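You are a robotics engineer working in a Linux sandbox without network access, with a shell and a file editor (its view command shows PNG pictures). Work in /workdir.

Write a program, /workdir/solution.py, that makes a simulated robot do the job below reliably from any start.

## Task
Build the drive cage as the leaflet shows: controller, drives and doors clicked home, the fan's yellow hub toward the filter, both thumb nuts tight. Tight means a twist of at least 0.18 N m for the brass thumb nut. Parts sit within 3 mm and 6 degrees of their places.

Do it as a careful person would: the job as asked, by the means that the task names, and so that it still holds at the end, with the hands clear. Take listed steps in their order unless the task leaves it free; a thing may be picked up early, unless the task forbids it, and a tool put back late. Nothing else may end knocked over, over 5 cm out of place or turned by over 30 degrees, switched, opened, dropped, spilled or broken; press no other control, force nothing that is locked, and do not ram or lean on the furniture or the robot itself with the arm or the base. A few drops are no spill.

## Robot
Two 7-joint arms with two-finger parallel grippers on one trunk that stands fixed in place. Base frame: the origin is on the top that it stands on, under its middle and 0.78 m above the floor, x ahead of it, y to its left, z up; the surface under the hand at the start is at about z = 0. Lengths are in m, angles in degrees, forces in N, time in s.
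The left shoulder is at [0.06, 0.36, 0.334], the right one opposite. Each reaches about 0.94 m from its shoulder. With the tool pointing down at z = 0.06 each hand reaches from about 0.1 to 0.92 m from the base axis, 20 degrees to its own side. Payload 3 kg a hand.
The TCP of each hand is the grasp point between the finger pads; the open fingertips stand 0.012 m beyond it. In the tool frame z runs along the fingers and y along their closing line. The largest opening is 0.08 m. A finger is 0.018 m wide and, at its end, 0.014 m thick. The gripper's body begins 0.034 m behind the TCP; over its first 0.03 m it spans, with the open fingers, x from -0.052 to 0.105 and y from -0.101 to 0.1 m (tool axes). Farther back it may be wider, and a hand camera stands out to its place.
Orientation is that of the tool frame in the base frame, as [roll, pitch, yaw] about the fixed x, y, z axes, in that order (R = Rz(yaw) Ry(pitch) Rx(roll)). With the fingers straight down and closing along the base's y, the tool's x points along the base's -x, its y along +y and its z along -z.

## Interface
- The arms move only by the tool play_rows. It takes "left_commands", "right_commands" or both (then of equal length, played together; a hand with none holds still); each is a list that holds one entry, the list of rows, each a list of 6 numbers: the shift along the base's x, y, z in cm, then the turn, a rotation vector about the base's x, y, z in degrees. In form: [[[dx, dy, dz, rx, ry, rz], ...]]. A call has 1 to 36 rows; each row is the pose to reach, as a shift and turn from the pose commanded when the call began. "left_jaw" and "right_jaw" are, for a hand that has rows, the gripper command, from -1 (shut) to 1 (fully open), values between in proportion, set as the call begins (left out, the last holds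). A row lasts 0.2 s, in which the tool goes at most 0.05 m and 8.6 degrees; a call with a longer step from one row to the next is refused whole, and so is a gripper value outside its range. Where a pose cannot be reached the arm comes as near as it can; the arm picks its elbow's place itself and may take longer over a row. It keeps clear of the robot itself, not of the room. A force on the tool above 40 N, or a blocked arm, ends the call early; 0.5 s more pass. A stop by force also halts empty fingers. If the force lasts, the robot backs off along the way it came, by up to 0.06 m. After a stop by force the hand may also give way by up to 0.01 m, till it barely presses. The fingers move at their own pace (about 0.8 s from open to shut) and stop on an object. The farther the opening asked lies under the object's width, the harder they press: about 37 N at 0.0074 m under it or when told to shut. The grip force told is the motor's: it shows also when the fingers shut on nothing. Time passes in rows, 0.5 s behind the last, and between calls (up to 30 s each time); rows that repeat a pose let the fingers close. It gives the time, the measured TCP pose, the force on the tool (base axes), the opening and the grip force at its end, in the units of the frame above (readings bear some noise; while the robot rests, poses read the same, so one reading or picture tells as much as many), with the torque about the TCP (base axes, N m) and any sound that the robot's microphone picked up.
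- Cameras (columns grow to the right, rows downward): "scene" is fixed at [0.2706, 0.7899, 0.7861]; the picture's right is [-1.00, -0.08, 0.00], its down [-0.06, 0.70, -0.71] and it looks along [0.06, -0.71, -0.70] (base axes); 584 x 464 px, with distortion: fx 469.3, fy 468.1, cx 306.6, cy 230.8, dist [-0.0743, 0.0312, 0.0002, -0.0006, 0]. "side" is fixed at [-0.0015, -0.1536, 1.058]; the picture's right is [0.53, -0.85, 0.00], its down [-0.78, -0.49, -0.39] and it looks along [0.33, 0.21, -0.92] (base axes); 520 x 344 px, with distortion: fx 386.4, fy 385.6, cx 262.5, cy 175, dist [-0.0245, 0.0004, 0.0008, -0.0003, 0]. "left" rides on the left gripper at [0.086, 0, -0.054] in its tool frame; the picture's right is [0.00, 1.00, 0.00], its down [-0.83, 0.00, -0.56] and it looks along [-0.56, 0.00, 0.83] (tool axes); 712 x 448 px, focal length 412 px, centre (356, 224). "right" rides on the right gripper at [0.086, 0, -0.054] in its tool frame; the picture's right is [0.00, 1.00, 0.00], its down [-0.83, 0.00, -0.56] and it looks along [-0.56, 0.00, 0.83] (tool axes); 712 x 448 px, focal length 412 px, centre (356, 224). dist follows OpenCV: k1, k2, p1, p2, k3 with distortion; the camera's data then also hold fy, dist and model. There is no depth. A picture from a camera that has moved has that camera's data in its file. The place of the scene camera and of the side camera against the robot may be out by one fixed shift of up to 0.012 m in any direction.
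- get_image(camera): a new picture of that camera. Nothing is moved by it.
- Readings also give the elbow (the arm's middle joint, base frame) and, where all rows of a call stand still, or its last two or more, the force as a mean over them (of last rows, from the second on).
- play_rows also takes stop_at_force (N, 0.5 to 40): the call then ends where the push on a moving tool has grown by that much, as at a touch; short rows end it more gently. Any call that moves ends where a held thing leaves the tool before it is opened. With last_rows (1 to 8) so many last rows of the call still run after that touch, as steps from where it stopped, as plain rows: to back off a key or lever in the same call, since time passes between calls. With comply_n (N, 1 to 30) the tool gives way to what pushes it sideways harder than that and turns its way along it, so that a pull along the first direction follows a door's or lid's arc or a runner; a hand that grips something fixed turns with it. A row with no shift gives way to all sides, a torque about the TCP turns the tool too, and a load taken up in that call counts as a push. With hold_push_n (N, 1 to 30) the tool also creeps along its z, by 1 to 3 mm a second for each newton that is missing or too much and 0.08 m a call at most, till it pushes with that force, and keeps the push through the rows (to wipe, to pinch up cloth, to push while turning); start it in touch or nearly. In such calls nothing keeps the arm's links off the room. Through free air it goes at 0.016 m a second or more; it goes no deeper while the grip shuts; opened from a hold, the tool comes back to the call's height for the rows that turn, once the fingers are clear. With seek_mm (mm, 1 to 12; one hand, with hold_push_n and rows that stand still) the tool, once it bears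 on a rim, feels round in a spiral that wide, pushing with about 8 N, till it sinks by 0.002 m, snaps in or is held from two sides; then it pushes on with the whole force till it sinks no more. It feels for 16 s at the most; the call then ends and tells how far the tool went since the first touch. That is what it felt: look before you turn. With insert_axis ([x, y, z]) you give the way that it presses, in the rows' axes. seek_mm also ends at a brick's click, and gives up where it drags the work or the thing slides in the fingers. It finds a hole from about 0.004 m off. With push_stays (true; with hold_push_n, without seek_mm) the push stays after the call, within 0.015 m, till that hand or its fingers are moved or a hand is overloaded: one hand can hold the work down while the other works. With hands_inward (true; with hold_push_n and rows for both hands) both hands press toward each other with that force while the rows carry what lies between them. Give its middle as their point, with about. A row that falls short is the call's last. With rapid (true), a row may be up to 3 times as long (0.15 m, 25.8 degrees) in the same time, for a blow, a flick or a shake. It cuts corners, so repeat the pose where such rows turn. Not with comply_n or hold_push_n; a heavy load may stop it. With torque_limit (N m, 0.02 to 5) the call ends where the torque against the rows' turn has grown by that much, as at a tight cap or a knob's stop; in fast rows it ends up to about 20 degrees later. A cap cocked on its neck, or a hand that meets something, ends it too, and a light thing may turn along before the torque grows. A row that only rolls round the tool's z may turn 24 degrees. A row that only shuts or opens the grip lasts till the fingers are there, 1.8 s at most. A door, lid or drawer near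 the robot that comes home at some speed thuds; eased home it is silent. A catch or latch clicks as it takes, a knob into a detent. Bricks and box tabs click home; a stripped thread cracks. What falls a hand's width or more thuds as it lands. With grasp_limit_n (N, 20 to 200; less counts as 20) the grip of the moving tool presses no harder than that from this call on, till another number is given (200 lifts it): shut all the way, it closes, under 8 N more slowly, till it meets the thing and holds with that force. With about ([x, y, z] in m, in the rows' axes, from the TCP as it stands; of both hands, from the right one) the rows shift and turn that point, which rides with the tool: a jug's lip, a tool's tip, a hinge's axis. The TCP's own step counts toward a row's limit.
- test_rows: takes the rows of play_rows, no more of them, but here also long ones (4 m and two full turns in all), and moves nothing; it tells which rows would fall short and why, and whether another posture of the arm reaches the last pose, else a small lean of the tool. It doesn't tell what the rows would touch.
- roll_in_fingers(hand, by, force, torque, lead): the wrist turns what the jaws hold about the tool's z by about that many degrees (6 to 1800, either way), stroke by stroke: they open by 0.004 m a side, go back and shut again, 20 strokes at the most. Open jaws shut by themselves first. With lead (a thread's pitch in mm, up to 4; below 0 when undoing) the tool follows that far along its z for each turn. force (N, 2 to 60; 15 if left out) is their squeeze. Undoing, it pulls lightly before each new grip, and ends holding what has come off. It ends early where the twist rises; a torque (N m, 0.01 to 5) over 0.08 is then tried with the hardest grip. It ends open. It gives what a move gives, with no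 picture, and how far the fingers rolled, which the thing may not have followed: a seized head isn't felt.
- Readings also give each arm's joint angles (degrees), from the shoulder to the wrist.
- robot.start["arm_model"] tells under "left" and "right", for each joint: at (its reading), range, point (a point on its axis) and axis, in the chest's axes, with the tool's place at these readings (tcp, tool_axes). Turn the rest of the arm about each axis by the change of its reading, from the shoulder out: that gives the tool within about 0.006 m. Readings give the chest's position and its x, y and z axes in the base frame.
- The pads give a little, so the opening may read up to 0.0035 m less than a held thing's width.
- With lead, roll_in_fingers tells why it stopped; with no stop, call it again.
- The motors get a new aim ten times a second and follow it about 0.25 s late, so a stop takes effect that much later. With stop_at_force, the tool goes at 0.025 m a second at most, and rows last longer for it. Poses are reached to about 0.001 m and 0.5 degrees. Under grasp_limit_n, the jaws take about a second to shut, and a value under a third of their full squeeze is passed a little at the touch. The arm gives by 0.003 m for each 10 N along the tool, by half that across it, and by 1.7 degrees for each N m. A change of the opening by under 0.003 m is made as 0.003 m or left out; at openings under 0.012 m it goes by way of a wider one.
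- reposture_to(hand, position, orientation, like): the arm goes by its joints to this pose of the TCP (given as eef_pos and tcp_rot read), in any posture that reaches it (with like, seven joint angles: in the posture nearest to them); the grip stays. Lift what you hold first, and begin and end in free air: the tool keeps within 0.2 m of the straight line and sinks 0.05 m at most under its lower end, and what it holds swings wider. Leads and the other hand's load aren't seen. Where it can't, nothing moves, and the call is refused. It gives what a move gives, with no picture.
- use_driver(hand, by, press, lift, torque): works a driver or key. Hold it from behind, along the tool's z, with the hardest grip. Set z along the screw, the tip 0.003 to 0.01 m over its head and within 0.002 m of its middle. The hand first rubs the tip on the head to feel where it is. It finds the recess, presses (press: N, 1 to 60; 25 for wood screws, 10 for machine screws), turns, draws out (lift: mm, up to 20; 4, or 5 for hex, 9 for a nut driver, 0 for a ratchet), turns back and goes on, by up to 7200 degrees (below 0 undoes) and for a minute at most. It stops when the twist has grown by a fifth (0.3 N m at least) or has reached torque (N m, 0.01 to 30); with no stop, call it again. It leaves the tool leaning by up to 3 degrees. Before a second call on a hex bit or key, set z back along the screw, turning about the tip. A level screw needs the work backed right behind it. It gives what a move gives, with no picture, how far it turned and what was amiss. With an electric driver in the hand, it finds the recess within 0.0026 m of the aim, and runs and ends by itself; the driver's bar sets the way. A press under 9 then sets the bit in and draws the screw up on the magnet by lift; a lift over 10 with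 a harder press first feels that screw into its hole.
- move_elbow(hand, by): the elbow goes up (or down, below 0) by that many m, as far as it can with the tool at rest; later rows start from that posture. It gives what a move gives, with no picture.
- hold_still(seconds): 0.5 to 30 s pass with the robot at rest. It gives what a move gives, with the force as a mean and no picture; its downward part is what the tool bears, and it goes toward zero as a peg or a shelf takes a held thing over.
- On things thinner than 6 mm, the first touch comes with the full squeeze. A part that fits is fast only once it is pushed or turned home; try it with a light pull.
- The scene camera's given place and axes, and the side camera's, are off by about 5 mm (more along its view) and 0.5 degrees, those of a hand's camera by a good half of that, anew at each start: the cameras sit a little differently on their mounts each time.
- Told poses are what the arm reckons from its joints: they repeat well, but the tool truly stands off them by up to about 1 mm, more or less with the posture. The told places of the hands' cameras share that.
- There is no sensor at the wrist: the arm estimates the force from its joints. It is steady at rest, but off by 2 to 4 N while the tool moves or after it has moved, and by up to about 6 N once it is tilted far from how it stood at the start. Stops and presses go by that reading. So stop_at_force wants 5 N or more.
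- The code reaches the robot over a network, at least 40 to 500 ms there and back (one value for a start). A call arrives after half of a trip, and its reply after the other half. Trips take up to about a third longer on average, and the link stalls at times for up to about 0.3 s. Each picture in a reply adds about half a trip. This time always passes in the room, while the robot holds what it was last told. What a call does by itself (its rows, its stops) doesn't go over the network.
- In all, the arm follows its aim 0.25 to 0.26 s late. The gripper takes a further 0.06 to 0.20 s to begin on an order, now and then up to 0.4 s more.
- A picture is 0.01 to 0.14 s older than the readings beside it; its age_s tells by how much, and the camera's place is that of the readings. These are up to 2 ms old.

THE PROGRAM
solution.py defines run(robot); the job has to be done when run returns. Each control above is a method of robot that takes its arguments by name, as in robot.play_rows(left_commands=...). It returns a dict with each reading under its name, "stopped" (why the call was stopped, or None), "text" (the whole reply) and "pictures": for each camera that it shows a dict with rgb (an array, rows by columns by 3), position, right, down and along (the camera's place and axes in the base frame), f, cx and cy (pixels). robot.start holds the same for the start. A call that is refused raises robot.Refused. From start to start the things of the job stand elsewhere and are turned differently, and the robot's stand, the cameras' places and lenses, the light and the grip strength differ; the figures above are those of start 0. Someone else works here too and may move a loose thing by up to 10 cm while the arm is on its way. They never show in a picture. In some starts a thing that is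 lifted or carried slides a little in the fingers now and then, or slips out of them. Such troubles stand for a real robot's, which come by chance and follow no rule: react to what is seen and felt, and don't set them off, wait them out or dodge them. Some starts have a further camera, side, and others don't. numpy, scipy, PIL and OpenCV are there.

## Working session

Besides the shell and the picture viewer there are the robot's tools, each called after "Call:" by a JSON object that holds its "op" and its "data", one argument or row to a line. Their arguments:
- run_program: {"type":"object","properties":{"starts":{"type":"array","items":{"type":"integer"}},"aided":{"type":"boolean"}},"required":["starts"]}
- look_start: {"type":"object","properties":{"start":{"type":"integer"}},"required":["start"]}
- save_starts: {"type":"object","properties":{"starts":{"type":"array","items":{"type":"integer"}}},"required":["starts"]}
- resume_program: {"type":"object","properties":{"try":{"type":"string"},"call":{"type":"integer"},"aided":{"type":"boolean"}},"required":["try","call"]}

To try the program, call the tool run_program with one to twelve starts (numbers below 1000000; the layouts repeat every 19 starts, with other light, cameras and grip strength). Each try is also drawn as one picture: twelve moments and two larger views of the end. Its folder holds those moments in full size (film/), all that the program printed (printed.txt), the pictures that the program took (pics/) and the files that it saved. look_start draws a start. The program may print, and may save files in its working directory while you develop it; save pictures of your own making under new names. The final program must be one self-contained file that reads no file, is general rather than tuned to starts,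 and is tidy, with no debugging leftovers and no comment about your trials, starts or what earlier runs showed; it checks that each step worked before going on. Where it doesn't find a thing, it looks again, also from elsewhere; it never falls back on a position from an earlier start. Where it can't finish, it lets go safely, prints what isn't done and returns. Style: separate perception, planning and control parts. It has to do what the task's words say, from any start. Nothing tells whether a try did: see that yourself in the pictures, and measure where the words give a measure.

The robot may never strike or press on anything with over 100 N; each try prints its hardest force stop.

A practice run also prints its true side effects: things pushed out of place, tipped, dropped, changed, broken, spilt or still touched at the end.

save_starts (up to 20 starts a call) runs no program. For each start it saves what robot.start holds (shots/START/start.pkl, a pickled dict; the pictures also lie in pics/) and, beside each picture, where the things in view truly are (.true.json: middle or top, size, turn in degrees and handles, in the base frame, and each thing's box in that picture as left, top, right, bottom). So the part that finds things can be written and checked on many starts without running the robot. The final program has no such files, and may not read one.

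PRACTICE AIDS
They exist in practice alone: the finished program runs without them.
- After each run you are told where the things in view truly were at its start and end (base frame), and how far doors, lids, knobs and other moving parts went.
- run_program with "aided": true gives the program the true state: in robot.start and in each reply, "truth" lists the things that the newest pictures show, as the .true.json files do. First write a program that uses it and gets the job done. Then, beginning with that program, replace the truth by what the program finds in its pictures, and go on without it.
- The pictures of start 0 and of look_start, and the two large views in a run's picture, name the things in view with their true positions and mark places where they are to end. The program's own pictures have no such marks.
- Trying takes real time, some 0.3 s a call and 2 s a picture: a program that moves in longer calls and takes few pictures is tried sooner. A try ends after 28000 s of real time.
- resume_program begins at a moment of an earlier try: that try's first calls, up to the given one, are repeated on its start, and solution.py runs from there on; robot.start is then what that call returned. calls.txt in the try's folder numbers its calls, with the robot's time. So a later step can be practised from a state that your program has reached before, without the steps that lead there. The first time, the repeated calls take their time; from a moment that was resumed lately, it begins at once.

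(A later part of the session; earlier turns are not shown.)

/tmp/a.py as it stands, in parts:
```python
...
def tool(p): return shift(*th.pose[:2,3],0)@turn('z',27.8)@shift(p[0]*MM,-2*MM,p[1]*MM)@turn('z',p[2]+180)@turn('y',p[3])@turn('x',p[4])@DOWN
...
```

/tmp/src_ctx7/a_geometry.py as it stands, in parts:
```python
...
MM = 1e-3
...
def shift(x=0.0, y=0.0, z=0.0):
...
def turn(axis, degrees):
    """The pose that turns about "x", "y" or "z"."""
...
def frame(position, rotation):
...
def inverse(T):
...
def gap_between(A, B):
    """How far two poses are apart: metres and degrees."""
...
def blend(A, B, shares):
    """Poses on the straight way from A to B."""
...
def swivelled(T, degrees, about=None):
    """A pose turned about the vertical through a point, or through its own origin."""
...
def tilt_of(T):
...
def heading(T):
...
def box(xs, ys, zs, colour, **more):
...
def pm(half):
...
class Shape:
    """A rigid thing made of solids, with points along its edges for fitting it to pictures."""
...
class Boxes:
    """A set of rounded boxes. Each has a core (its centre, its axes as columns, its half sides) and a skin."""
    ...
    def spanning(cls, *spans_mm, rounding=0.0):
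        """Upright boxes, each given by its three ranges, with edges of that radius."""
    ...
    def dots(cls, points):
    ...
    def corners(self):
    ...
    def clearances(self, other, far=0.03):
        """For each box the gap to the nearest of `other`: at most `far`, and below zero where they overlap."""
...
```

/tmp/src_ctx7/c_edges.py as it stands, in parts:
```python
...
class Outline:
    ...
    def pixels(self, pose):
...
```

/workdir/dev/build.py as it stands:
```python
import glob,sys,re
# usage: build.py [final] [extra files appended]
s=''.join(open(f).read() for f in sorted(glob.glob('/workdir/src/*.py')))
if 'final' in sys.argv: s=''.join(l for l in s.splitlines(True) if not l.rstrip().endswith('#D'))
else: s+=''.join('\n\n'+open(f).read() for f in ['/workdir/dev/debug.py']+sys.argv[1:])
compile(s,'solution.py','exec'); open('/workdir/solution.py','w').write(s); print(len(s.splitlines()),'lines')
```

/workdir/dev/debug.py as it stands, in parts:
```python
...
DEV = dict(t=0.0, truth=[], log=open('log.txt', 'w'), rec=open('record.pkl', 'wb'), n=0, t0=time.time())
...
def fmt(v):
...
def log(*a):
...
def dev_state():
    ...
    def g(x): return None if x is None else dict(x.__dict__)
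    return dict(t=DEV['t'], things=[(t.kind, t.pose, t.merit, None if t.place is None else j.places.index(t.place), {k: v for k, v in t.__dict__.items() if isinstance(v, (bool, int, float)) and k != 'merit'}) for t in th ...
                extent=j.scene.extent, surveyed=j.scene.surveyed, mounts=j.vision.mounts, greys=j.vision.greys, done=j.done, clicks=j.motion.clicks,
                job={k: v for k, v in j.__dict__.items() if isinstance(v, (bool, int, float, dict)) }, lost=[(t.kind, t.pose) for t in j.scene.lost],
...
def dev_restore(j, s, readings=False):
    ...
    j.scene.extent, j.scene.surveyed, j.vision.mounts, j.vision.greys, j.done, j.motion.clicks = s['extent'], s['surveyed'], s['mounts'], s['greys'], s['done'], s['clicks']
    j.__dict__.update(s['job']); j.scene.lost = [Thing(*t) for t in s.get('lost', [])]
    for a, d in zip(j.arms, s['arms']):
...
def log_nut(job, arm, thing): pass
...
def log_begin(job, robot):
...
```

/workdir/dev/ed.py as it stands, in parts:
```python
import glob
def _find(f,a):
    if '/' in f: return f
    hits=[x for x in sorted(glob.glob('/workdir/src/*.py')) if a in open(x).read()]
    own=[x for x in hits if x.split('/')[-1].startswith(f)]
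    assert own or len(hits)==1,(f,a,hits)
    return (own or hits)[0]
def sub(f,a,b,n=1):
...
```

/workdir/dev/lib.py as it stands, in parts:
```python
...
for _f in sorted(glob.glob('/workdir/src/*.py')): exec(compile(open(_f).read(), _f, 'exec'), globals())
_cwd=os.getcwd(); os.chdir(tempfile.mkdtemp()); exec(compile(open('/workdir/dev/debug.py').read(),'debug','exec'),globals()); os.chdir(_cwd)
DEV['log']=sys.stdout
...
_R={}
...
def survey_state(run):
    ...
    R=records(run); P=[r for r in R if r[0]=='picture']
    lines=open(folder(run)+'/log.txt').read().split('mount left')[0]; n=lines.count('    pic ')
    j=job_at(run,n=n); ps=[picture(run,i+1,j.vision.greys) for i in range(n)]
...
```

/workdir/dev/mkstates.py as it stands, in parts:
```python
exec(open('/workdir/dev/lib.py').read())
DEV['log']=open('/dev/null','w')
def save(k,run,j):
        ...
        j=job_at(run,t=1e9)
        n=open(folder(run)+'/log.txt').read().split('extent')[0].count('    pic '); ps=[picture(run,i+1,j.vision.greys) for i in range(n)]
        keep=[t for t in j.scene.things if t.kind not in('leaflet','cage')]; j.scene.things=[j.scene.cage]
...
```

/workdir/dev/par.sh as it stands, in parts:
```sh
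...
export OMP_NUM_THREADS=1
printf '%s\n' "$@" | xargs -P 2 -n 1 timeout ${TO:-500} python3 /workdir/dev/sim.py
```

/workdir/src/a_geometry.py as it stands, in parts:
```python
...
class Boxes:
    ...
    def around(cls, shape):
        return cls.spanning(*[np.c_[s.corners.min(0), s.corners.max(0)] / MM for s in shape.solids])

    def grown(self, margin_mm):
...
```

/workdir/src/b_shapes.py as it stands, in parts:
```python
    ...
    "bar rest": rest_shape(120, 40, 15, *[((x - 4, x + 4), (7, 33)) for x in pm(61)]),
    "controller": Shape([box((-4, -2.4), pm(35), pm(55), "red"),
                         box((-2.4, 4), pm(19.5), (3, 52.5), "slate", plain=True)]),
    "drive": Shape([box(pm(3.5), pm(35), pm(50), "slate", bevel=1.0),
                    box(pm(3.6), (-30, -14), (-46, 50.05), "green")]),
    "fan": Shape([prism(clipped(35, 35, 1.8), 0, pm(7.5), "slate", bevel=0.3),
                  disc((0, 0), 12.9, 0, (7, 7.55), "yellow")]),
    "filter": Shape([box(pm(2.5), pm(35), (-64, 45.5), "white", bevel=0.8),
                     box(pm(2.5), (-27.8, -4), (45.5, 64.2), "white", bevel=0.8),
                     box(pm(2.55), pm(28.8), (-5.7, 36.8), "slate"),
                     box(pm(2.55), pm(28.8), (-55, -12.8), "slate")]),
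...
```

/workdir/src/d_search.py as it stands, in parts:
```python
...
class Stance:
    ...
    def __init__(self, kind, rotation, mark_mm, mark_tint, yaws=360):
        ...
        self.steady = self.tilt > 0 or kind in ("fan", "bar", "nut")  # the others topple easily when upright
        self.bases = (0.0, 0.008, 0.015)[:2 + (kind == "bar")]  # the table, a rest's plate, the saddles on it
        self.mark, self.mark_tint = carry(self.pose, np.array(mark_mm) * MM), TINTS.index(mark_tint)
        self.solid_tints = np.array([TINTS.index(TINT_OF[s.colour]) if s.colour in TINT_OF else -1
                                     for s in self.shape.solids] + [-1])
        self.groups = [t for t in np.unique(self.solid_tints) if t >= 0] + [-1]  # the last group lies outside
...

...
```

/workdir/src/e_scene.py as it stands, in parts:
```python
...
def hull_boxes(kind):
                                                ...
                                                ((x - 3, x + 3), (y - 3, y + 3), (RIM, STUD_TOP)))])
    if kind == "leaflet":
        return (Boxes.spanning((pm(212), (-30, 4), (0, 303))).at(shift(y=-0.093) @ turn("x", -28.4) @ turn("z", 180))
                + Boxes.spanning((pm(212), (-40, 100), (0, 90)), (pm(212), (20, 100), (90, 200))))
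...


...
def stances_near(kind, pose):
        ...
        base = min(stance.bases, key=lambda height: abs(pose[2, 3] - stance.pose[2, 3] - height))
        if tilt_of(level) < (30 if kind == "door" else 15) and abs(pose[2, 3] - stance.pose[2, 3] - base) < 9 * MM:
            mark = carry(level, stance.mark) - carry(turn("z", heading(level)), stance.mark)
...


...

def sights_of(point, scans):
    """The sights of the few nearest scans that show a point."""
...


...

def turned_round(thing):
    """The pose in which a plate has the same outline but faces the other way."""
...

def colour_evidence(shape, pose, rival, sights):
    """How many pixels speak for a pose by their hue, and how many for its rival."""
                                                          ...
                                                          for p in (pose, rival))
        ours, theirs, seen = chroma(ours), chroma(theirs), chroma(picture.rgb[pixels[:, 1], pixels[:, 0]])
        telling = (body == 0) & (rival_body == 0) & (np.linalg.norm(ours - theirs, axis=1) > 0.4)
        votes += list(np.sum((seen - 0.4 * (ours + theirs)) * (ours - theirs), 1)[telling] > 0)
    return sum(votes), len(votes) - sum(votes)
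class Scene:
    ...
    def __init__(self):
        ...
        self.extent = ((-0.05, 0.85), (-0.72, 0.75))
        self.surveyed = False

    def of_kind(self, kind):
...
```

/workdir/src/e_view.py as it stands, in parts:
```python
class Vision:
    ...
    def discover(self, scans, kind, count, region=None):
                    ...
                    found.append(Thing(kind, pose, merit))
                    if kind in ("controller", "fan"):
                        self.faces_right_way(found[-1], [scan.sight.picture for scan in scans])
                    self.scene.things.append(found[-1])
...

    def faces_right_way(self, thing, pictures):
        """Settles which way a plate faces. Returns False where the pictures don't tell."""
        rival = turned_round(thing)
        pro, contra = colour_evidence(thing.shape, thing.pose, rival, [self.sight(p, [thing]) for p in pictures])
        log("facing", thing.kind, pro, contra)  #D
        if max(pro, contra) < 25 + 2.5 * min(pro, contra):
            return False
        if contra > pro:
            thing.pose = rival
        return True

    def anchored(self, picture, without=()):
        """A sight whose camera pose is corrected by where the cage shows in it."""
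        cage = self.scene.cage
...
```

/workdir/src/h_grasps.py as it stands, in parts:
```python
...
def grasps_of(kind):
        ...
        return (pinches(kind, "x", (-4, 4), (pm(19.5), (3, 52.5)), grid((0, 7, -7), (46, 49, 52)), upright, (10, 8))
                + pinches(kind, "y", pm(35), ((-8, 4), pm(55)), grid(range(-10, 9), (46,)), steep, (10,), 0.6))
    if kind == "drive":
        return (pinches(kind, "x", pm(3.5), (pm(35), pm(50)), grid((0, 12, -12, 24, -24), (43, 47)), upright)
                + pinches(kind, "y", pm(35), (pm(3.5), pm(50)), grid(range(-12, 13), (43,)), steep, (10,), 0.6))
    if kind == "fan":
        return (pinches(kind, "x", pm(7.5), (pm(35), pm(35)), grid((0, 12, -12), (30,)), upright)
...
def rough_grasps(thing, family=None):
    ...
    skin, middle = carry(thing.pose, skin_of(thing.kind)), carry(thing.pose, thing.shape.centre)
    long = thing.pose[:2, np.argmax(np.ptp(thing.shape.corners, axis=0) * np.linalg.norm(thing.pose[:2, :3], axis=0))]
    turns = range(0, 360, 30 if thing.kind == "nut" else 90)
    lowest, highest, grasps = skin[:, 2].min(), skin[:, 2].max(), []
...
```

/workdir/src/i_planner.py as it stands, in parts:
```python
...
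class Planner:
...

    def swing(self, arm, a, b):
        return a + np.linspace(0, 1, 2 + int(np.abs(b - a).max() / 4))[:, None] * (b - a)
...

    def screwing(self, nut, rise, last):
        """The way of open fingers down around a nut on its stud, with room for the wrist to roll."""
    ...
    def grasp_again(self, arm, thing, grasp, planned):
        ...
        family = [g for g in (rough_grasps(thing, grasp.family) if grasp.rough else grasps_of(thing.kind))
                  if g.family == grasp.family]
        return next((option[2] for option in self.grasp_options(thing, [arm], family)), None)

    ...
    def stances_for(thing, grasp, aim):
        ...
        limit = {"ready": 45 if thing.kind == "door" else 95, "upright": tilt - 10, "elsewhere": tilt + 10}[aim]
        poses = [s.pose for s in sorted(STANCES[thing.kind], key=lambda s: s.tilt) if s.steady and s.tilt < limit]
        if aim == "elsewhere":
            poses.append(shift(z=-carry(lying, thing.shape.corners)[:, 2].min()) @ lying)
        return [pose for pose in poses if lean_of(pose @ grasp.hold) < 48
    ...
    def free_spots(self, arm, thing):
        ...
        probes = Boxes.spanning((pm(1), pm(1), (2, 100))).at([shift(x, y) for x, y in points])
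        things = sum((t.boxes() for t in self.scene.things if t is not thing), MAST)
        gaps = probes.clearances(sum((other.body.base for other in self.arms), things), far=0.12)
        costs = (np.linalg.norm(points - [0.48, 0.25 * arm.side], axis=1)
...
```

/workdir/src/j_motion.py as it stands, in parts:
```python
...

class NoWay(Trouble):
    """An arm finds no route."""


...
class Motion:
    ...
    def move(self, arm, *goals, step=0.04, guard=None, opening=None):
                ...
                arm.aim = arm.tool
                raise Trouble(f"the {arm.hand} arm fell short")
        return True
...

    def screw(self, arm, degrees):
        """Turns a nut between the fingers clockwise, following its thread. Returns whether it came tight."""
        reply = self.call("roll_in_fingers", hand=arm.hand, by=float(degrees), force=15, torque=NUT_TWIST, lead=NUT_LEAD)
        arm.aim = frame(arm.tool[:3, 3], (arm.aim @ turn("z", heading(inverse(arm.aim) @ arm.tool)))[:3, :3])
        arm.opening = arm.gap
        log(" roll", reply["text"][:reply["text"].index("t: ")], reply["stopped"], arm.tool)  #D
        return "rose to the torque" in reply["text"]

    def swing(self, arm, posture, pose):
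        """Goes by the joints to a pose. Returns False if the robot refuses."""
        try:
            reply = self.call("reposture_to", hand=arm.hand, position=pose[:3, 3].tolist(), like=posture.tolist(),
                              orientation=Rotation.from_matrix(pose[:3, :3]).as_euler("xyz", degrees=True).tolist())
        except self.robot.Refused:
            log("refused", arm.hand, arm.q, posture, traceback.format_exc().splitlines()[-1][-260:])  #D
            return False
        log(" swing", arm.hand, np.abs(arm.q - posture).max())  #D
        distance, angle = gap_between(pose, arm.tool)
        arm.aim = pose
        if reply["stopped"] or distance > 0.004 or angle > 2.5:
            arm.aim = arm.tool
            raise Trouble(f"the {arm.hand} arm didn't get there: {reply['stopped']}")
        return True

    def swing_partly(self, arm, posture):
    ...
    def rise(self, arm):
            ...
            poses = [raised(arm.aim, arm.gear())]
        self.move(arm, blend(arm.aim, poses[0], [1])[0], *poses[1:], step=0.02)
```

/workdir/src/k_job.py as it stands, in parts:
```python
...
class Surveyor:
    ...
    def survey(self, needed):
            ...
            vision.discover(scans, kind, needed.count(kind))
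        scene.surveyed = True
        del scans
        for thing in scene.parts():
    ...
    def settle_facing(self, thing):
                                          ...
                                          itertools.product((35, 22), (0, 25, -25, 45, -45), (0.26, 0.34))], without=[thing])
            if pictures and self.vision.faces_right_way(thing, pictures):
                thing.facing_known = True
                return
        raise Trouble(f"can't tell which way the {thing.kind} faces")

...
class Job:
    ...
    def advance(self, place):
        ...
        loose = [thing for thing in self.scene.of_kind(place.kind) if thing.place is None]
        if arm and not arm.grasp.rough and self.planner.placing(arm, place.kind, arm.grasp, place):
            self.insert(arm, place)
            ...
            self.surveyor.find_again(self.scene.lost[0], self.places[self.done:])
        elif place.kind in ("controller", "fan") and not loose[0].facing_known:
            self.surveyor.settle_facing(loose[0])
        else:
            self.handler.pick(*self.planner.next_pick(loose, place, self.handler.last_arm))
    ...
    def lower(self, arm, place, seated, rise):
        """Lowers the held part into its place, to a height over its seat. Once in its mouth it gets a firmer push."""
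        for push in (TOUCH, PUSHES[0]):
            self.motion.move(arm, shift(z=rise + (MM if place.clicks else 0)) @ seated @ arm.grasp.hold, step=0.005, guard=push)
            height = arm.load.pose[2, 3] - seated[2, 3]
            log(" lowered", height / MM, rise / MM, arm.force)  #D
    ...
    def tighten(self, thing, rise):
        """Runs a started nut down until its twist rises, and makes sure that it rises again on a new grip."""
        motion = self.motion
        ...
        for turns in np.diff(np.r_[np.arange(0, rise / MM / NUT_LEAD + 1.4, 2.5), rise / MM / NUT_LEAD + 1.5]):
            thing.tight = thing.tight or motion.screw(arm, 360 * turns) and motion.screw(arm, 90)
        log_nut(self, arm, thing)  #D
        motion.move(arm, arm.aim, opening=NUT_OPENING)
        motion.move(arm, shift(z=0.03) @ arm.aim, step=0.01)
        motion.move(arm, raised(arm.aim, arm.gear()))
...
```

```bash
cd /workdir && cp -r src /tmp/src_ctx8 && cat > /tmp/e1.py <<'EOF'
exec(open('/workdir/dev/ed.py').read())
# models
sub('b_','''    "controller": Shape([box((-4, -2.4), pm(35), pm(55), "red"),
                         box((-2.4, 4), pm(19.5), (3, 52.5), "slate", plain=True)]),
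    "drive": Shape([box(pm(3.5), pm(35), pm(50), "slate", bevel=1.0),
                    box(pm(3.6), (-30, -14), (-46, 50.05), "green")]),
''','''    "controller": Shape([box((-4, -2.4), pm(35), pm(55), "red"),
                         box((-2.4, 4), pm(19.5), (3, 52.5), "slate", plain=True),
                         box((-4.05, -2.35), pm(28), (-55.05, -49), "yellow")]
                        + [box((-2.5, -2.35), (y - 6, y + 6), (-25.5, -11.5), "slate") for y in (-16, 0, 16)]),
    "drive": Shape([box(pm(3.5), pm(35), (-44.7, 50), "slate", bevel=1.0),
                    box(pm(3.55), (-30, -14), (-30.3, 50.05), "green"),
                    box((3, 3.55), (-9, 31.5), (-23, 37.5), "silver")]
                   + [box(pm(3.5), ys, (-50, -44), "slate", bevel=1.0) for ys in ((-35, -30), (8, 35))]),
''')
sub('a_','''        return cls.spanning(*[np.c_[s.corners.min(0), s.corners.max(0)] / MM for s in shape.solids])
''','''        """A box around each solid of a shape, but for those that lie within an earlier one."""
        spans = [np.c_[s.corners.min(0), s.corners.max(0)] / MM for s in shape.solids]
        return cls.spanning(*[span for index, span in enumerate(spans)
                              if not any(np.all((span - other) * [-1, 1] < 0.2) for other in spans[:index])])
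''')
sub('e_scene','''    if kind == "leaflet":
        return (Boxes''','''    if kind == "drive":
        return Boxes.spanning((pm(3.5), pm(35), pm(50)))
    if kind == "leaflet":
        return (Boxes''')
# upright plates stand only in a rest
sub('d_','''        self.bases = (0.0, 0.008, 0.015)[:2 + (kind == "bar")]  # the table, a rest's plate, the saddles on it
''','''        self.bases = (0.0, 0.008, 0.015)[:2 + (kind == "bar")]  # the table, a rest's plate, the saddles on it
        if not self.steady and kind != "door":
            self.bases = (0.008,)
''')
sub('e_scene','base) < 9 * MM:','base) < 12 * MM:')
sub('i_','''        if aim == "elsewhere":
            poses.append(''','''        if aim == "elsewhere" and tilt > 20:
            poses.append(''')
sub('i_','''        poses = [s.pose for s in sorted(STANCES[thing.kind], key=lambda s: s.tilt) if s.steady and s.tilt < limit]
''','''        poses = [s.pose for s in sorted(STANCES[thing.kind], key=lambda s: s.tilt) if s.steady and s.tilt < limit]
''')
sub('h_','grid(range(-10, 9), (46,))','grid(range(-13, 12), (46,))')
sub('h_','((-8, 4), pm(55))','((-8, 1), pm(55))')
# the way round
between('e_scene','def turned_round','def colour_evidence','''def rivals_of(thing):
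    """The poses in which a plate has much the same outline and look, but is the wrong way round."""
    lying, middle = tilt_of(thing.pose) > 45, shift(x=thing.shape.solids[0].centre[0])
    axes = {"controller": "z" + "xy" * lying, "drive": "y" * lying, "fan": "z"}.get(thing.kind, "")
    return [thing.pose @ middle @ turn(axis, 180) @ inverse(middle) for axis in axes]


''')
sub('e_scene','''        ours, theirs, seen = chroma(ours), chroma(theirs), chroma(picture.rgb[pixels[:, 1], pixels[:, 0]])
        telling = (body == 0) & (rival_body == 0) & (np.linalg.norm(ours - theirs, axis=1) > 0.4)
''','''        rgb = picture.rgb[pixels[:, 1], pixels[:, 0]]
        ours, theirs, seen = chroma(ours), chroma(theirs), chroma(rgb)
        glare = (rgb.mean(1) > 120) & (np.linalg.norm(seen, axis=1) < 0.4)
        telling = (body == 0) & (rival_body == 0) & (np.linalg.norm(ours - theirs, axis=1) > 0.4) & ~glare
''')
between('e_view','    def faces_right_way','    def anchored','''    def faces_right_way(self, thing, pictures):
        """Settles which way round a plate is. Returns False where the pictures don't tell."""
        sights = [self.sight(picture, [thing]) for picture in pictures]
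        for _ in range(3):
            votes = [(*colour_evidence(thing.shape, thing.pose, rival, sights), rival) for rival in rivals_of(thing)]
            log("facing", thing.kind, [vote[:2] for vote in votes])  #D
            better = [(contra - pro, rival) for pro, contra, rival in votes if contra > 25 + 2.5 * pro]
            if not better:
                return all(pro > 25 + 2.5 * contra for pro, contra, _ in votes)
            thing.pose = max(better, key=lambda option: option[0])[1]
        return False

''')
sub('e_view','''                    if kind in ("controller", "fan"):
                        self.faces_right_way''','''                    if rivals_of(found[-1]):
                        self.faces_right_way''')
sub('k_','''        elif place.kind in ("controller", "fan") and not loose[0].facing_known:
            self.surveyor.settle_facing(loose[0])
''','''        elif unsure := [thing for thing in loose if rivals_of(thing) and not thing.facing_known]:
            self.surveyor.settle_facing(unsure[0])
''')
sub('k_','''            if pictures and self.vision.faces_right_way(thing, pictures):
                thing.facing_known = True
''','''            if pictures and self.vision.faces_right_way(thing, pictures):
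                thing.facing_known = True
                self.vision.polish(thing, pictures) if tilt_of(thing.pose) > 45 else None
''')
sub('k_','''                self.vision.polish(thing, pictures) if tilt_of(thing.pose) > 45 else None
''','''                thing.pose = next(stances_near(thing.kind, thing.pose), thing.pose) if thing.merit < 0 else thing.pose
''')
sub('k_','''                thing.pose = next(stances_near(thing.kind, thing.pose), thing.pose) if thing.merit < 0 else thing.pose
''','')
sub('e_view','''            thing.pose = max(better, key=lambda option: option[0])[1]
''','''            thing.pose = settle(thing.kind, max(better, key=lambda option: option[0])[1], sights, (4, 2, 2)).pose
''')
# hold check before anything else
sub('k_','''        if arm and not arm.grasp.rough and self.planner''','''        if arm and not arm.holds_well():
            raise Trouble("it has slid in the fingers")
        if arm and not arm.grasp.rough and self.planner''')
# deeper second push
sub('k_','''        for push in (TOUCH, PUSHES[0]):
            self.motion.move(arm, shift(z=rise + (MM if place.clicks else 0)) @ seated @ arm.grasp.hold, step=0.005, guard=push)
''','''        for push, over in ((TOUCH, MM * place.clicks), (PUSHES[0], 0.0 if rise > MM else -4 * MM)):
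            self.motion.move(arm, shift(z=rise + over) @ seated @ arm.grasp.hold, step=0.005, guard=push)
''')
# rough grasps keep their direction
sub('h_','''    long = thing.pose[:2, np.argmax(np.ptp(thing.shape.corners, axis=0) * np.linalg.norm(thing.pose[:2, :3], axis=0))]
''','''    extents = np.ptp(thing.shape.corners, axis=0) * np.linalg.norm(thing.pose[:2, :3], axis=0)
    long = thing.pose[:2, np.argmax(extents * [1.1, 1, 1])]
''')
sub('i_','''                  if g.family == grasp.family]
''','''                  if g.family == grasp.family and gap_between(thing.pose @ g.hold, planned @ grasp.hold)[1] < 15]
''')
# rise never gets stuck
sub('j_','''class NoWay(Trouble):
    """An arm finds no route."""
''','''class NoWay(Trouble):
    """An arm finds no route, or can't follow a straight line."""
''')
sub('j_','raise Trouble(f"the {arm.hand} arm fell short")','raise NoWay(f"the {arm.hand} arm fell short")')
sub('j_','''        self.move(arm, blend(arm.aim, poses[0], [1])[0], *poses[1:], step=0.02)
''','''        try:
            self.move(arm, *poses, step=0.02)
        except NoWay:
            self.park(arm)
''')
# the nut's twist
between('j_','    def screw','    def swing(','''    def screw(self, arm, degrees):
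        """Turns a nut between the fingers clockwise, following its thread. Returns whether the twist rose."""
        reply = self.call("roll_in_fingers", hand=arm.hand, by=float(degrees), force=15, torque=NUT_TWIST, lead=NUT_LEAD)
        self.note_roll(arm)
        log(" roll", reply["text"][:reply["text"].index("t: ")], reply["stopped"], arm.tool)  #D
        return "rose to the torque" in reply["text"]

    def wrench(self, arm, torque):
        """Grips a nut hard and turns it slowly by a few degrees. Returns whether the twist reached a torque."""
        spare = arm.linkage.range[6, 1] - arm.q[6]
        self.move(arm, arm.aim @ turn("z", min(0.0, spare - 45)), opening=NUT_OPENING)
        self.move(arm, arm.aim, opening=0.0)
        rows = [[0, 0, 0, 0, 0, -angle] for angle in range(1, 17)]
        gripped, reply = arm.gap > 0.015, self.call("play_rows", torque_limit=torque, **{f"{arm.hand}_commands": [rows]})
        self.note_roll(arm)
        self.move(arm, arm.aim, opening=NUT_OPENING)
        return gripped and "the torque grew" in str(reply["stopped"])

    @staticmethod
    def note_roll(arm):
        arm.aim = frame(arm.tool[:3, 3], (arm.aim @ turn("z", heading(inverse(arm.aim) @ arm.tool)))[:3, :3])
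        arm.opening = arm.gap

''')
sub('k_','''            thing.tight = thing.tight or motion.screw(arm, 360 * turns) and motion.screw(arm, 90)
        log_nut(self, arm, thing)  #D
        motion.move(arm, arm.aim, opening=NUT_OPENING)
''','''            if motion.screw(arm, 360 * turns):
                break
        thing.tight = any(motion.wrench(arm, share * NUT_TWIST) for share in (1.0, 0.9, 0.8, 0.8))
''')
sub('k_','and makes sure that it rises again on a new grip.','and measures the twist again on a new grip.')
EOF
python3 /tmp/e1.py && python3 dev/build.py && grep -n "turned_round" src/*.py dev/*.py | head; sed -i 's/def log_nut.*//' dev/debug.py; grep -n "^def \|^    def \|^class \|^Vision\.\|^Motion\." dev/sim*.py | head -60
```

```text
2668 lines
dev/mkstates.py:21:        c=j.scene.of_kind('controller')[0]; c.pose=turned_round(c)
5:class Body:
6:    def __init__(s,kind,pose): s.kind,s.pose,s.place,s.rise,s.shape,s.tight=kind,pose.copy(),None,0,SHAPES[kind],False
7:    def boxes(s): return HULLS[s.kind].at(s.pose)
8:class Fake:
10:    def __init__(s,start,state,seed):
15:    def note(s,*a): s.notes.append(' '.join(map(fmt,a))); log('  ##',*a)
16:    def reply(s,stopped=None,text='',heard=None):
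22:    def setq(s,a,q):
25:    def check(s,a,what):
37:    def land(s,b,spread,tumble):
46:    def let_go(s,a,fell=False):
57:    def jaw(s,a,v):
70:    def meddle(s,a):
79:    def step(s,a,goal):
86:    def play_rows(s,stop_at_force=None,**k):
105:    def reposture_to(s,hand,position,orientation,like):
112:    def roll_in_fingers(s,hand,by,**k):
118:    def hold_still(s,seconds): return s.reply()
119:    def visible(s,b,p):
128:def _near_is(b,a): return W.target is not None and np.allclose(W.target.pose,b.pose,atol=1e-4)
130:def _grasp_again(self,arm,thing,*a):
133:def _snap(self,arm):
136:Motion.snap=_snap
137:def _near(thing,within): 
140:def _track(self,thing,pictures):
144:def _discover(self,scans,kind,count,region=None):
150:def _rise(self,thing,pictures):
153:def _held(thing,tool,sights,anew):
156:Vision.track,Vision.discover,Vision.rise_in_place,Vision.held_pose=_track,_discover,_rise,staticmethod(_held)
157:Vision.scans=lambda s,p,without=():p; Vision.sight=Vision.anchored=lambda s,p,without=():p; Vision.faces_right_way=lambda s,t,p:True
159:def log_reply(c,r): DEV['t']=r['t']
160:def simulate(k,seed=0,prepare=None):
```

```bash
cd /workdir && sed -i 's/c.pose=turned_round(c)/c.pose=rivals_of(c)[0]/' dev/mkstates.py && cat > /tmp/e1.py <<'EOF'
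exec(open('/workdir/dev/ed.py').read())
sub('e_scene','def sights_of(','''def clutter(scans, extent, known):
    """Points of the table that no scan shows bare, and that the room of the known things doesn't account for."""
    x, y = np.meshgrid(*[np.arange(low, high, 0.005) for low, high in extent], indexing="ij")
    points, bare = np.stack([x, y, np.zeros(x.shape)], -1), np.zeros(x.shape)
    for scan in scans:
        at, seen = scan.read(points)
        bare = np.maximum(bare, seen * scan.tint(at, TINTS.index("table")))
    points = points[::3, ::3][ndimage.binary_opening(bare < 0.3, np.ones((3, 3)))[::3, ::3]]
    return points[Boxes.dots(points).clearances(known) > 0.02]


def sights_of(''')
sub('e_scene','''        self.surveyed = False
''','''        self.surveyed, self.clutter = False, np.zeros((0, 3))
''')
sub('k_','''        scene.surveyed = True
''','''        scene.surveyed, scene.clutter = True, clutter(scans, scene.extent, scene.solid_room())
''')
sub('i_','''        things = sum((t.boxes() for t in self.scene.things if t is not thing), MAST)
''','''        things = sum((t.boxes() for t in self.scene.things if t is not thing), MAST + Boxes.dots(self.scene.clutter))
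''')
sub('/workdir/dev/debug.py','extent=j.scene.extent,','extent=j.scene.extent, clutter=j.scene.clutter,')
sub('/workdir/dev/debug.py',"    j.__dict__.update(s['job']);","    j.scene.clutter = s.get('clutter', np.zeros((0, 3))); j.__dict__.update(s['job']);")
EOF
python3 /tmp/e1.py && cat dev/t_survey.py && cat > /tmp/t2.py <<'EOF'
exec(open('/workdir/dev/lib.py').read())
DEV['log']=open('/dev/null','w'); ims=[]
for run in sys.argv[1:]:
    lines=open(folder(run)+'/log.txt').read().split('mount left')[0]; n=lines.count('    pic ')
    j=job_at(run,n=n+1); ps=[picture(run,i+1,j.vision.greys) for i in range(n)]; _R.clear()
    sc=j.vision.scans(ps); C=clutter(sc,j.scene.extent,j.scene.solid_room()); im=ortho_sheet(sc,j.scene.things,.003)
    for x,y,_ in C: cv2.circle(im,(int((.8-y)/.003),int((.9-x)/.003)),1,(0,0,255),-1)
    j.scene.clutter=C
    for a,col in zip(j.arms,((0,255,0),(255,255,0))):
        for k,(x,y) in enumerate(j.planner.free_spots(a,j.scene.of_kind('door')[0])[:5]): cv2.putText(im,str(k),(int((.8-y)/.003)-4,int((.9-x)/.003)+4),0,.4,col)
    print(run,len(C),np.round(j.scene.extent,2).tolist()); ims.append(im); del sc,ps
sheet(ims,width=1520)
EOF
OMP_NUM_THREADS=1 python3 /tmp/t2.py 032_start3 032_start4 032_start7 032_start8 032_start9 032_start10
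```

```text
exec(open('/workdir/dev/lib.py').read())
import resource
DEV['log']=open('/dev/null','w')
for run in sys.argv[1:]:
    t0=time.process_time()
    j,ps=survey_state(run); j.scene.extent=((-0.05, 0.85), (-0.72, 0.75)); j.scene.extent=table_extent(j.vision.scans(ps[:8]),j.scene.cage.pose[:2,3],j.scene.extent); sc=j.vision.scans(ps); need=[p.kind for p in j.places]
    for kind in SEARCH_ORDER: j.vision.discover(sc,kind,need.count(kind))
    old=[t.merit for t in j.scene.things]
    for t in j.scene.things:
        if t.kind in SEARCH_ORDER: j.vision.polish(t,ps)
    print(run,len(ps),match_truth(j.scene.things,[t for p in ps for t in p.truth]),'| %.0fs %dMB'%(time.process_time()-t0,resource.getrusage(0).ru_maxrss//1024),flush=True)
    del j,ps,sc
032_start3 497 [[-0.02, 0.77], [-0.61, 0.44]]
032_start4 634 [[-0.02, 0.77], [-0.56, 0.49]]
032_start7 640 [[-0.02, 0.82], [-0.56, 0.49]]
032_start8 622 [[-0.02, 0.82], [-0.56, 0.49]]
032_start9 546 [[-0.02, 0.72], [-0.51, 0.54]]
032_start10 606 [[-0.02, 0.82], [-0.56, 0.49]]
```

View /workdir/v/a.png

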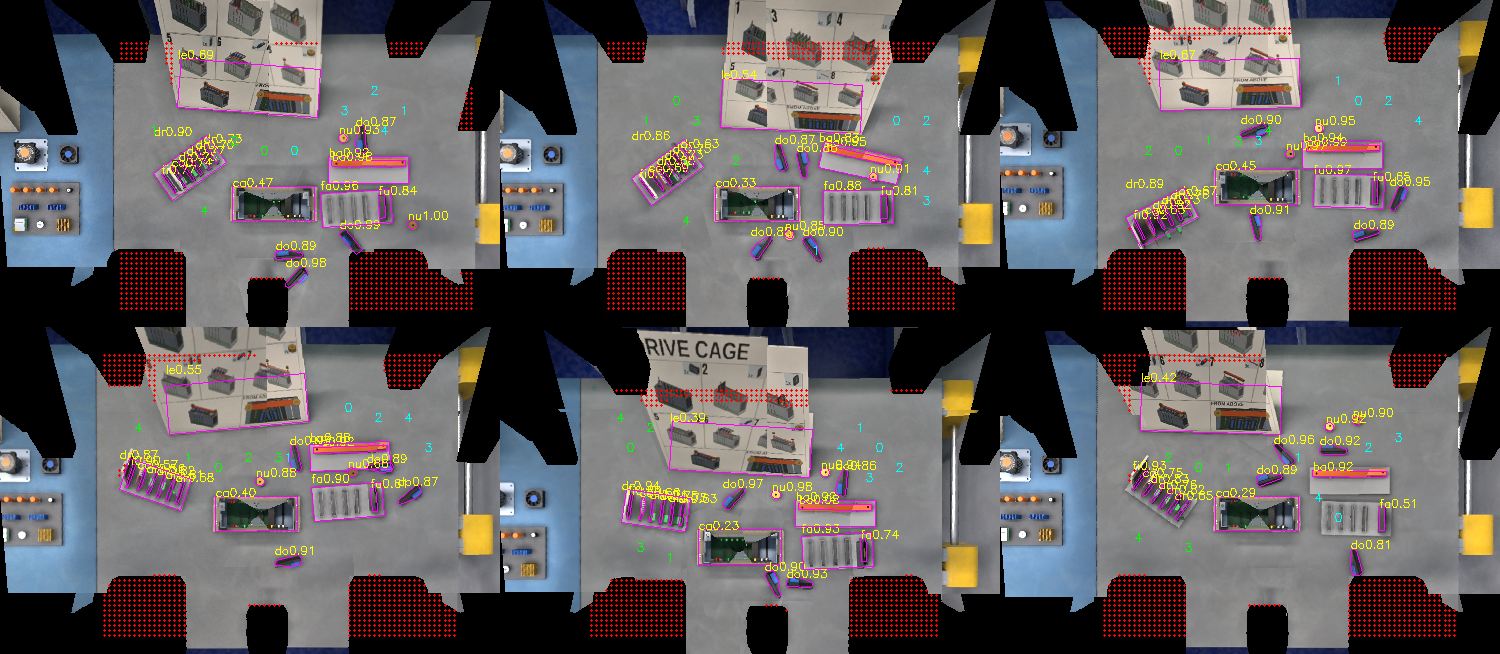

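```bash
cd /workdir && grep -E "  (fan|fan rest|bar rest|drive rest) [01]" runs/032_start10/log.txt; for d in runs/028* runs/032*; do echo $d $(grep -E "  (fan rest|bar rest|drive rest) [01]" $d/log.txt | awk '{print $3,$5}'); done; cat > /tmp/t2.py <<'EOF'
exec(open('/workdir/dev/lib.py').read())
run='032_start10'
lines=open(folder(run)+'/log.txt').read().split('mount left')[0]; n=lines.count('    pic ')
j=job_at(run,n=n+1); ps=[picture(run,i+1,j.vision.greys) for i in range(n)]; _R.clear()
f=j.scene.of_kind('fan')[0]; print(fmt(f.pose),f.merit)
sights=[j.vision.sight(p) for p in ps]
for flip in (0,180):
  for dyaw in (0,-4,4):
    g=shift(*f.pose[:2,3])@turn('z',heading(f.pose)+flip+dyaw)@shift(-.077,0); fit=refine('fan rest',g,sights); print(flip,dyaw,fit.support,fit.count,fmt(fit.pose))
S=[j.vision.sight(p,[f]) for p in ps]
for yaw in (0,-4,4):
  for d in (0,-3,3):
    fit=settle('fan',swivelled(f.pose,yaw)@shift(x=d*MM),S,(4,2,2)); print(yaw,d,'%.2f'%fit.support,fit.count,fmt(fit.pose))
EOF
OMP_NUM_THREADS=1 python3 /tmp/t2.py
```

```text
[54 143]     fan 0.51 <323.9 -346.0 43.0|-0.1 0.0 -91.8> err [-0.1  0.  -0. ] yaw -92.0 tilt 0
[92 152]     fan 0.51 <324.3 -345.8 43.0|0.0 0.0 -91.6> err [ 0.3  0.2 -0. ] yaw -92.0 tilt 0
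[92 152]     drive rest 0.94 <395.8 316.4 -1.1|-0.0 0.0 -125.2> 
[92 152]     fan rest 0.86 <327.1 -267.5 -0.7|-0.0 -0.0 -92.0> 
[92 152]     bar rest 0.87 <439.8 -248.1 -0.9|-0.0 -0.1 -90.1> 
runs/028_start1 drive 0.81 fan 0.94 bar 0.88
runs/028_start2 drive 0.79 fan 0.92 bar 0.87
runs/028_start3 drive 0.89 fan 0.97 bar 0.91
runs/028_start4 drive 0.84 fan 0.74 bar 0.76
runs/028_start6 drive 0.91 fan 0.84 bar 0.87
runs/028_start8 drive 0.82 fan 0.88 bar 0.88
runs/032_start10 drive 0.94 fan 0.86 bar 0.87
runs/032_start3 drive 0.90 fan 0.96 bar 0.92
runs/032_start4 drive 0.86 fan 0.88 bar 0.83
runs/032_start7 drive 0.89 fan 0.97 bar 0.94
runs/032_start8 drive 0.87 fan 0.90 bar 0.88
runs/032_start9 drive 0.94 fan 0.93 bar 0.92
<323.9 -346.0 43.0|-0.1 0.0 -91.8> 0.5105899556261657
0 0 0.8541883083627071 1137 <327.1 -267.5 -0.7|-0.0 -0.0 -92.0>
0 -4 0.8541873525041868 1137 <327.1 -267.5 -0.7|-0.0 -0.0 -92.0>
0 4 0.8563904345571702 1139 <327.1 -267.5 -0.7|-0.0 -0.0 -92.0>
180 0 0.2720493966084363 209 <323.7 -407.4 0.2|0.0 -0.0 89.2>
180 -4 0.2701711523695869 198 <324.3 -408.2 0.2|0.0 -0.0 89.8>
180 4 0.28478305531981457 207 <324.5 -408.0 0.2|0.0 -0.0 89.9>
0 0 0.51 423 <323.9 -346.0 43.0|-0.1 0.0 -91.8>
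0 -3 0.77 505 <324.0 -344.0 43.0|-0.2 3.4 -92.0>
0 3 0.51 424 <323.9 -346.0 43.0|-0.1 0.0 -91.8>
-4 0 0.51 422 <323.9 -346.0 43.0|-0.1 0.0 -91.8>
-4 -3 0.77 504 <324.0 -344.0 43.0|-0.1 3.4 -92.0>
-4 3 0.51 424 <323.9 -346.0 43.0|-0.1 0.0 -91.8>
4 0 0.77 507 <324.1 -344.0 43.0|0.1 3.4 -91.9>
4 -3 0.76 502 <324.0 -344.0 43.0|-0.2 3.4 -92.0>
4 3 0.51 424 <323.9 -346.0 43.0|-0.1 0.0 -91.8>
```

```bash
cd /workdir && cat > dev/x_drop.py <<'EOF'
ATTEMPTS = 6
def real_run(robot):
    job = Job(robot); log_begin(job, robot); m = job.motion
    rnd = np.random.default_rng(int(np.asarray(robot.start['pictures']['left']['rgb']).sum()) % 100000)
    todo = {}
    plain_move = Motion.move
    def move(self, arm, *goals, **k):
        result = plain_move(self, arm, *goals, **k)
        if arm.load and todo.get('drop') and arm.load.kind == todo['kind']:
            todo.pop('drop'); mode = rnd.choice(['low', 'low', 'mid', 'high'])
            big = arm.load.kind in ('controller', 'drive', 'filter', 'fan', 'bar')
            up = {'low': 0.0, 'mid': rnd.uniform(0.02, 0.06), 'high': rnd.uniform(0.1, 0.15)}[mode]
            jerk = rnd.normal(size=2) * {'low': 0.003, 'mid': 0.008, 'high': 0.03}[mode]
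            tilt = rnd.normal(size=2) * {'low': 2 if big else 8, 'mid': 6 if big else 12, 'high': 10}[mode]
            log('SABOTAGE', arm.load.kind, mode, up, jerk * 1e3, tilt)
            try:
                if up: plain_move(self, arm, shift(z=up) @ arm.aim, guard=15)
                plain_move(self, arm, shift(*jerk) @ arm.aim @ turn('x', tilt[0]) @ turn('y', tilt[1]), guard=15)
            except Trouble as t: log('sabotage trouble', t)
            plain_move(self, arm, arm.aim, opening=min(0.08, arm.gap + 0.012))
            plain_move(self, arm, shift(z=0.03) @ arm.aim)
            plain_move(self, arm, arm.aim, opening=0.0)
            raise Trouble('DROPPED')
        return result
    Motion.move = move
    if not job.scene.surveyed: job.surveyor.survey([place.kind for place in job.places])
    for index in DROP_PLACES:
        if index < job.done: continue
        place = job.places[index]; job.done = index; todo.update(drop=not (robot.start['t'] > 1 and not todo), kind=place.kind); t0 = DEV['t']
        try: job.fill(place); log('RESULT ok', place.kind, DEV['t'] - t0)
        except Trouble as trouble:
            log('RESULT FAILED', place.kind, trouble); print('FAILED', place.kind); job.finish(); job.scene.lost.clear()
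        except Exception: log('RESULT CRASH', traceback.format_exc()); print('CRASH'); job.finish(); job.scene.lost.clear()
        if place.kind == 'drive' and len([t for t in job.scene.of_kind('drive') if t.place is None and tilt_of(t.pose) > 10]): log('RESULT a fallen drive is left')
    job.finish()
DROP_PLACES = (0, 1, 2, 3, 4, 5, 6, 7, 8, 11, 12)
print = lambda *a: None
EOF
python3 dev/build.py dev/x_drop.py; OMP_NUM_THREADS=1 dev/par.sh 3 9 2>&1 | tail -5 | cut -c1-200
```

```text
2718 lines
  File "/workdir/src/e_scene.py", line 138, in rivals_of
    axes = {"controller": "z" + "xy" * lying, "drive": "y" * lying, "fan": "z"}.get(thing.kind, "")
                                ~~~~~^~~~~~~
TypeError: can't multiply sequence by non-int of type 'numpy.bool'
 | cpu 0 robot 0 calls 2 pics 0 picks 0 drops 0 {}
```

```bash
cd /workdir && sed -i 's/lying, middle = tilt_of(thing.pose) > 45, shift/lying, middle = int(tilt_of(thing.pose) > 45), shift/' src/e_scene.py && sed -n 86,118p dev/sim.py | cut -c1-220
```

```text
    def play_rows(s,stop_at_force=None,**k):
        h=[h for h in HANDS if h+'_commands' in k][0]; a=s.arms[h]; rows=k[h+'_commands'][0]; A=a.aim; s.seen=set(); s.t+=.5+.2*len(rows)
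        if h+'_jaw' in k: s.jaw(a,k[h+'_jaw'])
        for r in rows:
            P=frame(A[:3,3]+np.array(r[:3])/100,cv2.Rodrigues(np.radians(r[3:]))[0]@A[:3,:3]); s.step(a,P); a.aim=P
            stop="the force on the tool changed by as much as was asked; the commanded pose now lies on the row's line"
            if stop_at_force and a.gap<.001 and not a.load:
                for b in s.bodies:
                    if b.place and b.kind!='nut':
                        top=carry(b.pose,np.array(PRESS_POINTS[b.kind])*MM)
                        if np.linalg.norm(top[:2]-a.tool[:2,3])<.004 and a.tool[2,3]-FINGERTIP<top[2]:
                            snap=b.rise>0 and stop_at_force>15
                            if snap: b.pose=shift(z=-b.rise)@b.pose; b.rise=0
                            return s.reply(stop,heard='snap' if snap else None)
            if stop_at_force and a.load and carry(a.load.pose,a.load.shape.corners)[:,2].min()<-MM and r[2]<0: return s.reply(stop)
            s.check(a,'rows')
        if gap_between(a.aim,a.tool)[0]>.003: s.note('SHORT',h,a.aim,a.q); return s.reply(text='out of reach')
        if s.meddle(a): a.aim=a.tool; return s.reply('the held thing left the tool')
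        return s.reply()
    def reposture_to(s,hand,position,orientation,like):
        a=s.arms[hand]; o=[x for x in s.arms.values() if x is not a][0]; q0=a.q; q1=np.array(like); s.seen=set()
        path=q0+np.linspace(0,1,2+int(np.abs(q1-q0).max()/4))[:,None]*(q1-q0)
        if (a.body.boxes(path,slice(1,None))+PALM.at(a.linkage.state(path)[0])).clearance(o.body.boxes(o.q)+PALM.at(o.tool))<0: s.note('refused',hand); raise s.Refused()
        for q in path: s.setq(a,q); s.check(a,'swing')
        a.aim=frame(position,Rotation.from_euler('xyz',orientation,degrees=True).as_matrix()); s.step(a,a.aim); s.t+=.75+np.abs(q1-q0).max()/38
        s.meddle(a); return s.reply()
    def roll_in_fingers(s,hand,by,**k):
        a=s.arms[hand]; s.t+=by/15
        if a.load: s.let_go(a)
        b=min([b for b in s.bodies if b.kind=='nut'],key=lambda b:np.linalg.norm(b.pose[:3,3]-a.tool[:3,3]))
        d=min(b.rise,min(by,940)/360*MM); b.rise-=d; b.pose=shift(z=-d)@b.pose; s.step(a,shift(z=-d)@a.aim); a.aim=a.tool; a.gap=.032; b.tight=b.rise<1e-6
        return s.reply(text='the twist at the wrist rose to the torque asked for' if b.tight else '')
    def hold_still(s,seconds): return s.reply()
```

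```bash
cd /workdir && python3 - <<'EOF'
s=open('/workdir/dev/sim.py').read()
s=s.replace("        if h+'_jaw' in k: s.jaw(a,k[h+'_jaw'])\n","        if 'torque_limit' in k:\n            b=min([b for b in s.bodies if b.kind=='nut'],key=lambda b:np.linalg.norm(b.pose[:3,3]-a.tool[:3,3])); return s.reply('the torque grew' if b.tight else None)\n        if h+'_jaw' in k: s.jaw(a,k[h+'_jaw'])\n",1)
open('/workdir/dev/sim.py','w').write(s)
EOF
sed -n 57,69p dev/sim.py | cut -c1-200; OMP_NUM_THREADS=1 timeout 560 dev/par.sh 3 9 2>&1 | tail -12 | cut -c1-200
```

```text
    def jaw(s,a,v):
        want=(v+1)*.04
        if a.load and want>a.gap+MM: s.let_go(a)
        if a.load: return
        for b in s.bodies:
            if b.kind in TRUE_NAMES and want<a.gap and np.linalg.norm(b.pose[:3,3]-a.tool[:3,3])<.13:
                if want==0 and _near_is(b,a): b.pose=swivelled(b.pose,W.skew,a.tool[:3,3])
                l=carry(inverse(a.tool)@b.pose,skin_of(b.kind)); l=l[(np.abs(l[:,0])<.009)&(l[:,2]>-.0065)&(l[:,2]<.0122)&(np.abs(l[:,1])<a.gap/2+.002)]
                if len(l)>3 and np.ptp(l[:,1])>want:
                    b.pose=shift(*(a.tool[:3,1]*-(l[:,1].max()+l[:,1].min())/2))@b.pose
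                    a.gap=np.ptp(l[:,1])-.0008; a.load=b; b.place=None; a.hold=inverse(b.pose)@a.tool; s.picks+=1
                    a.fall=s.rng.integers(2,7) if s.rng.random()<SLIP else None; a.slide=s.rng.random()<SLIP; return
        a.gap=want
9:0 FAILED at 0: the controller doesn't go into its place | cpu 25 robot 28 calls 22 pics 1 picks 0 drops 0 {'controller: no hand can take a controller': 10}
3:0 FAILED at 12: the nut doesn't go into its place | cpu 35 robot 8331 calls 842 pics 199 picks 59 drops 0 {"nut: it doesn't go home": 10}
```

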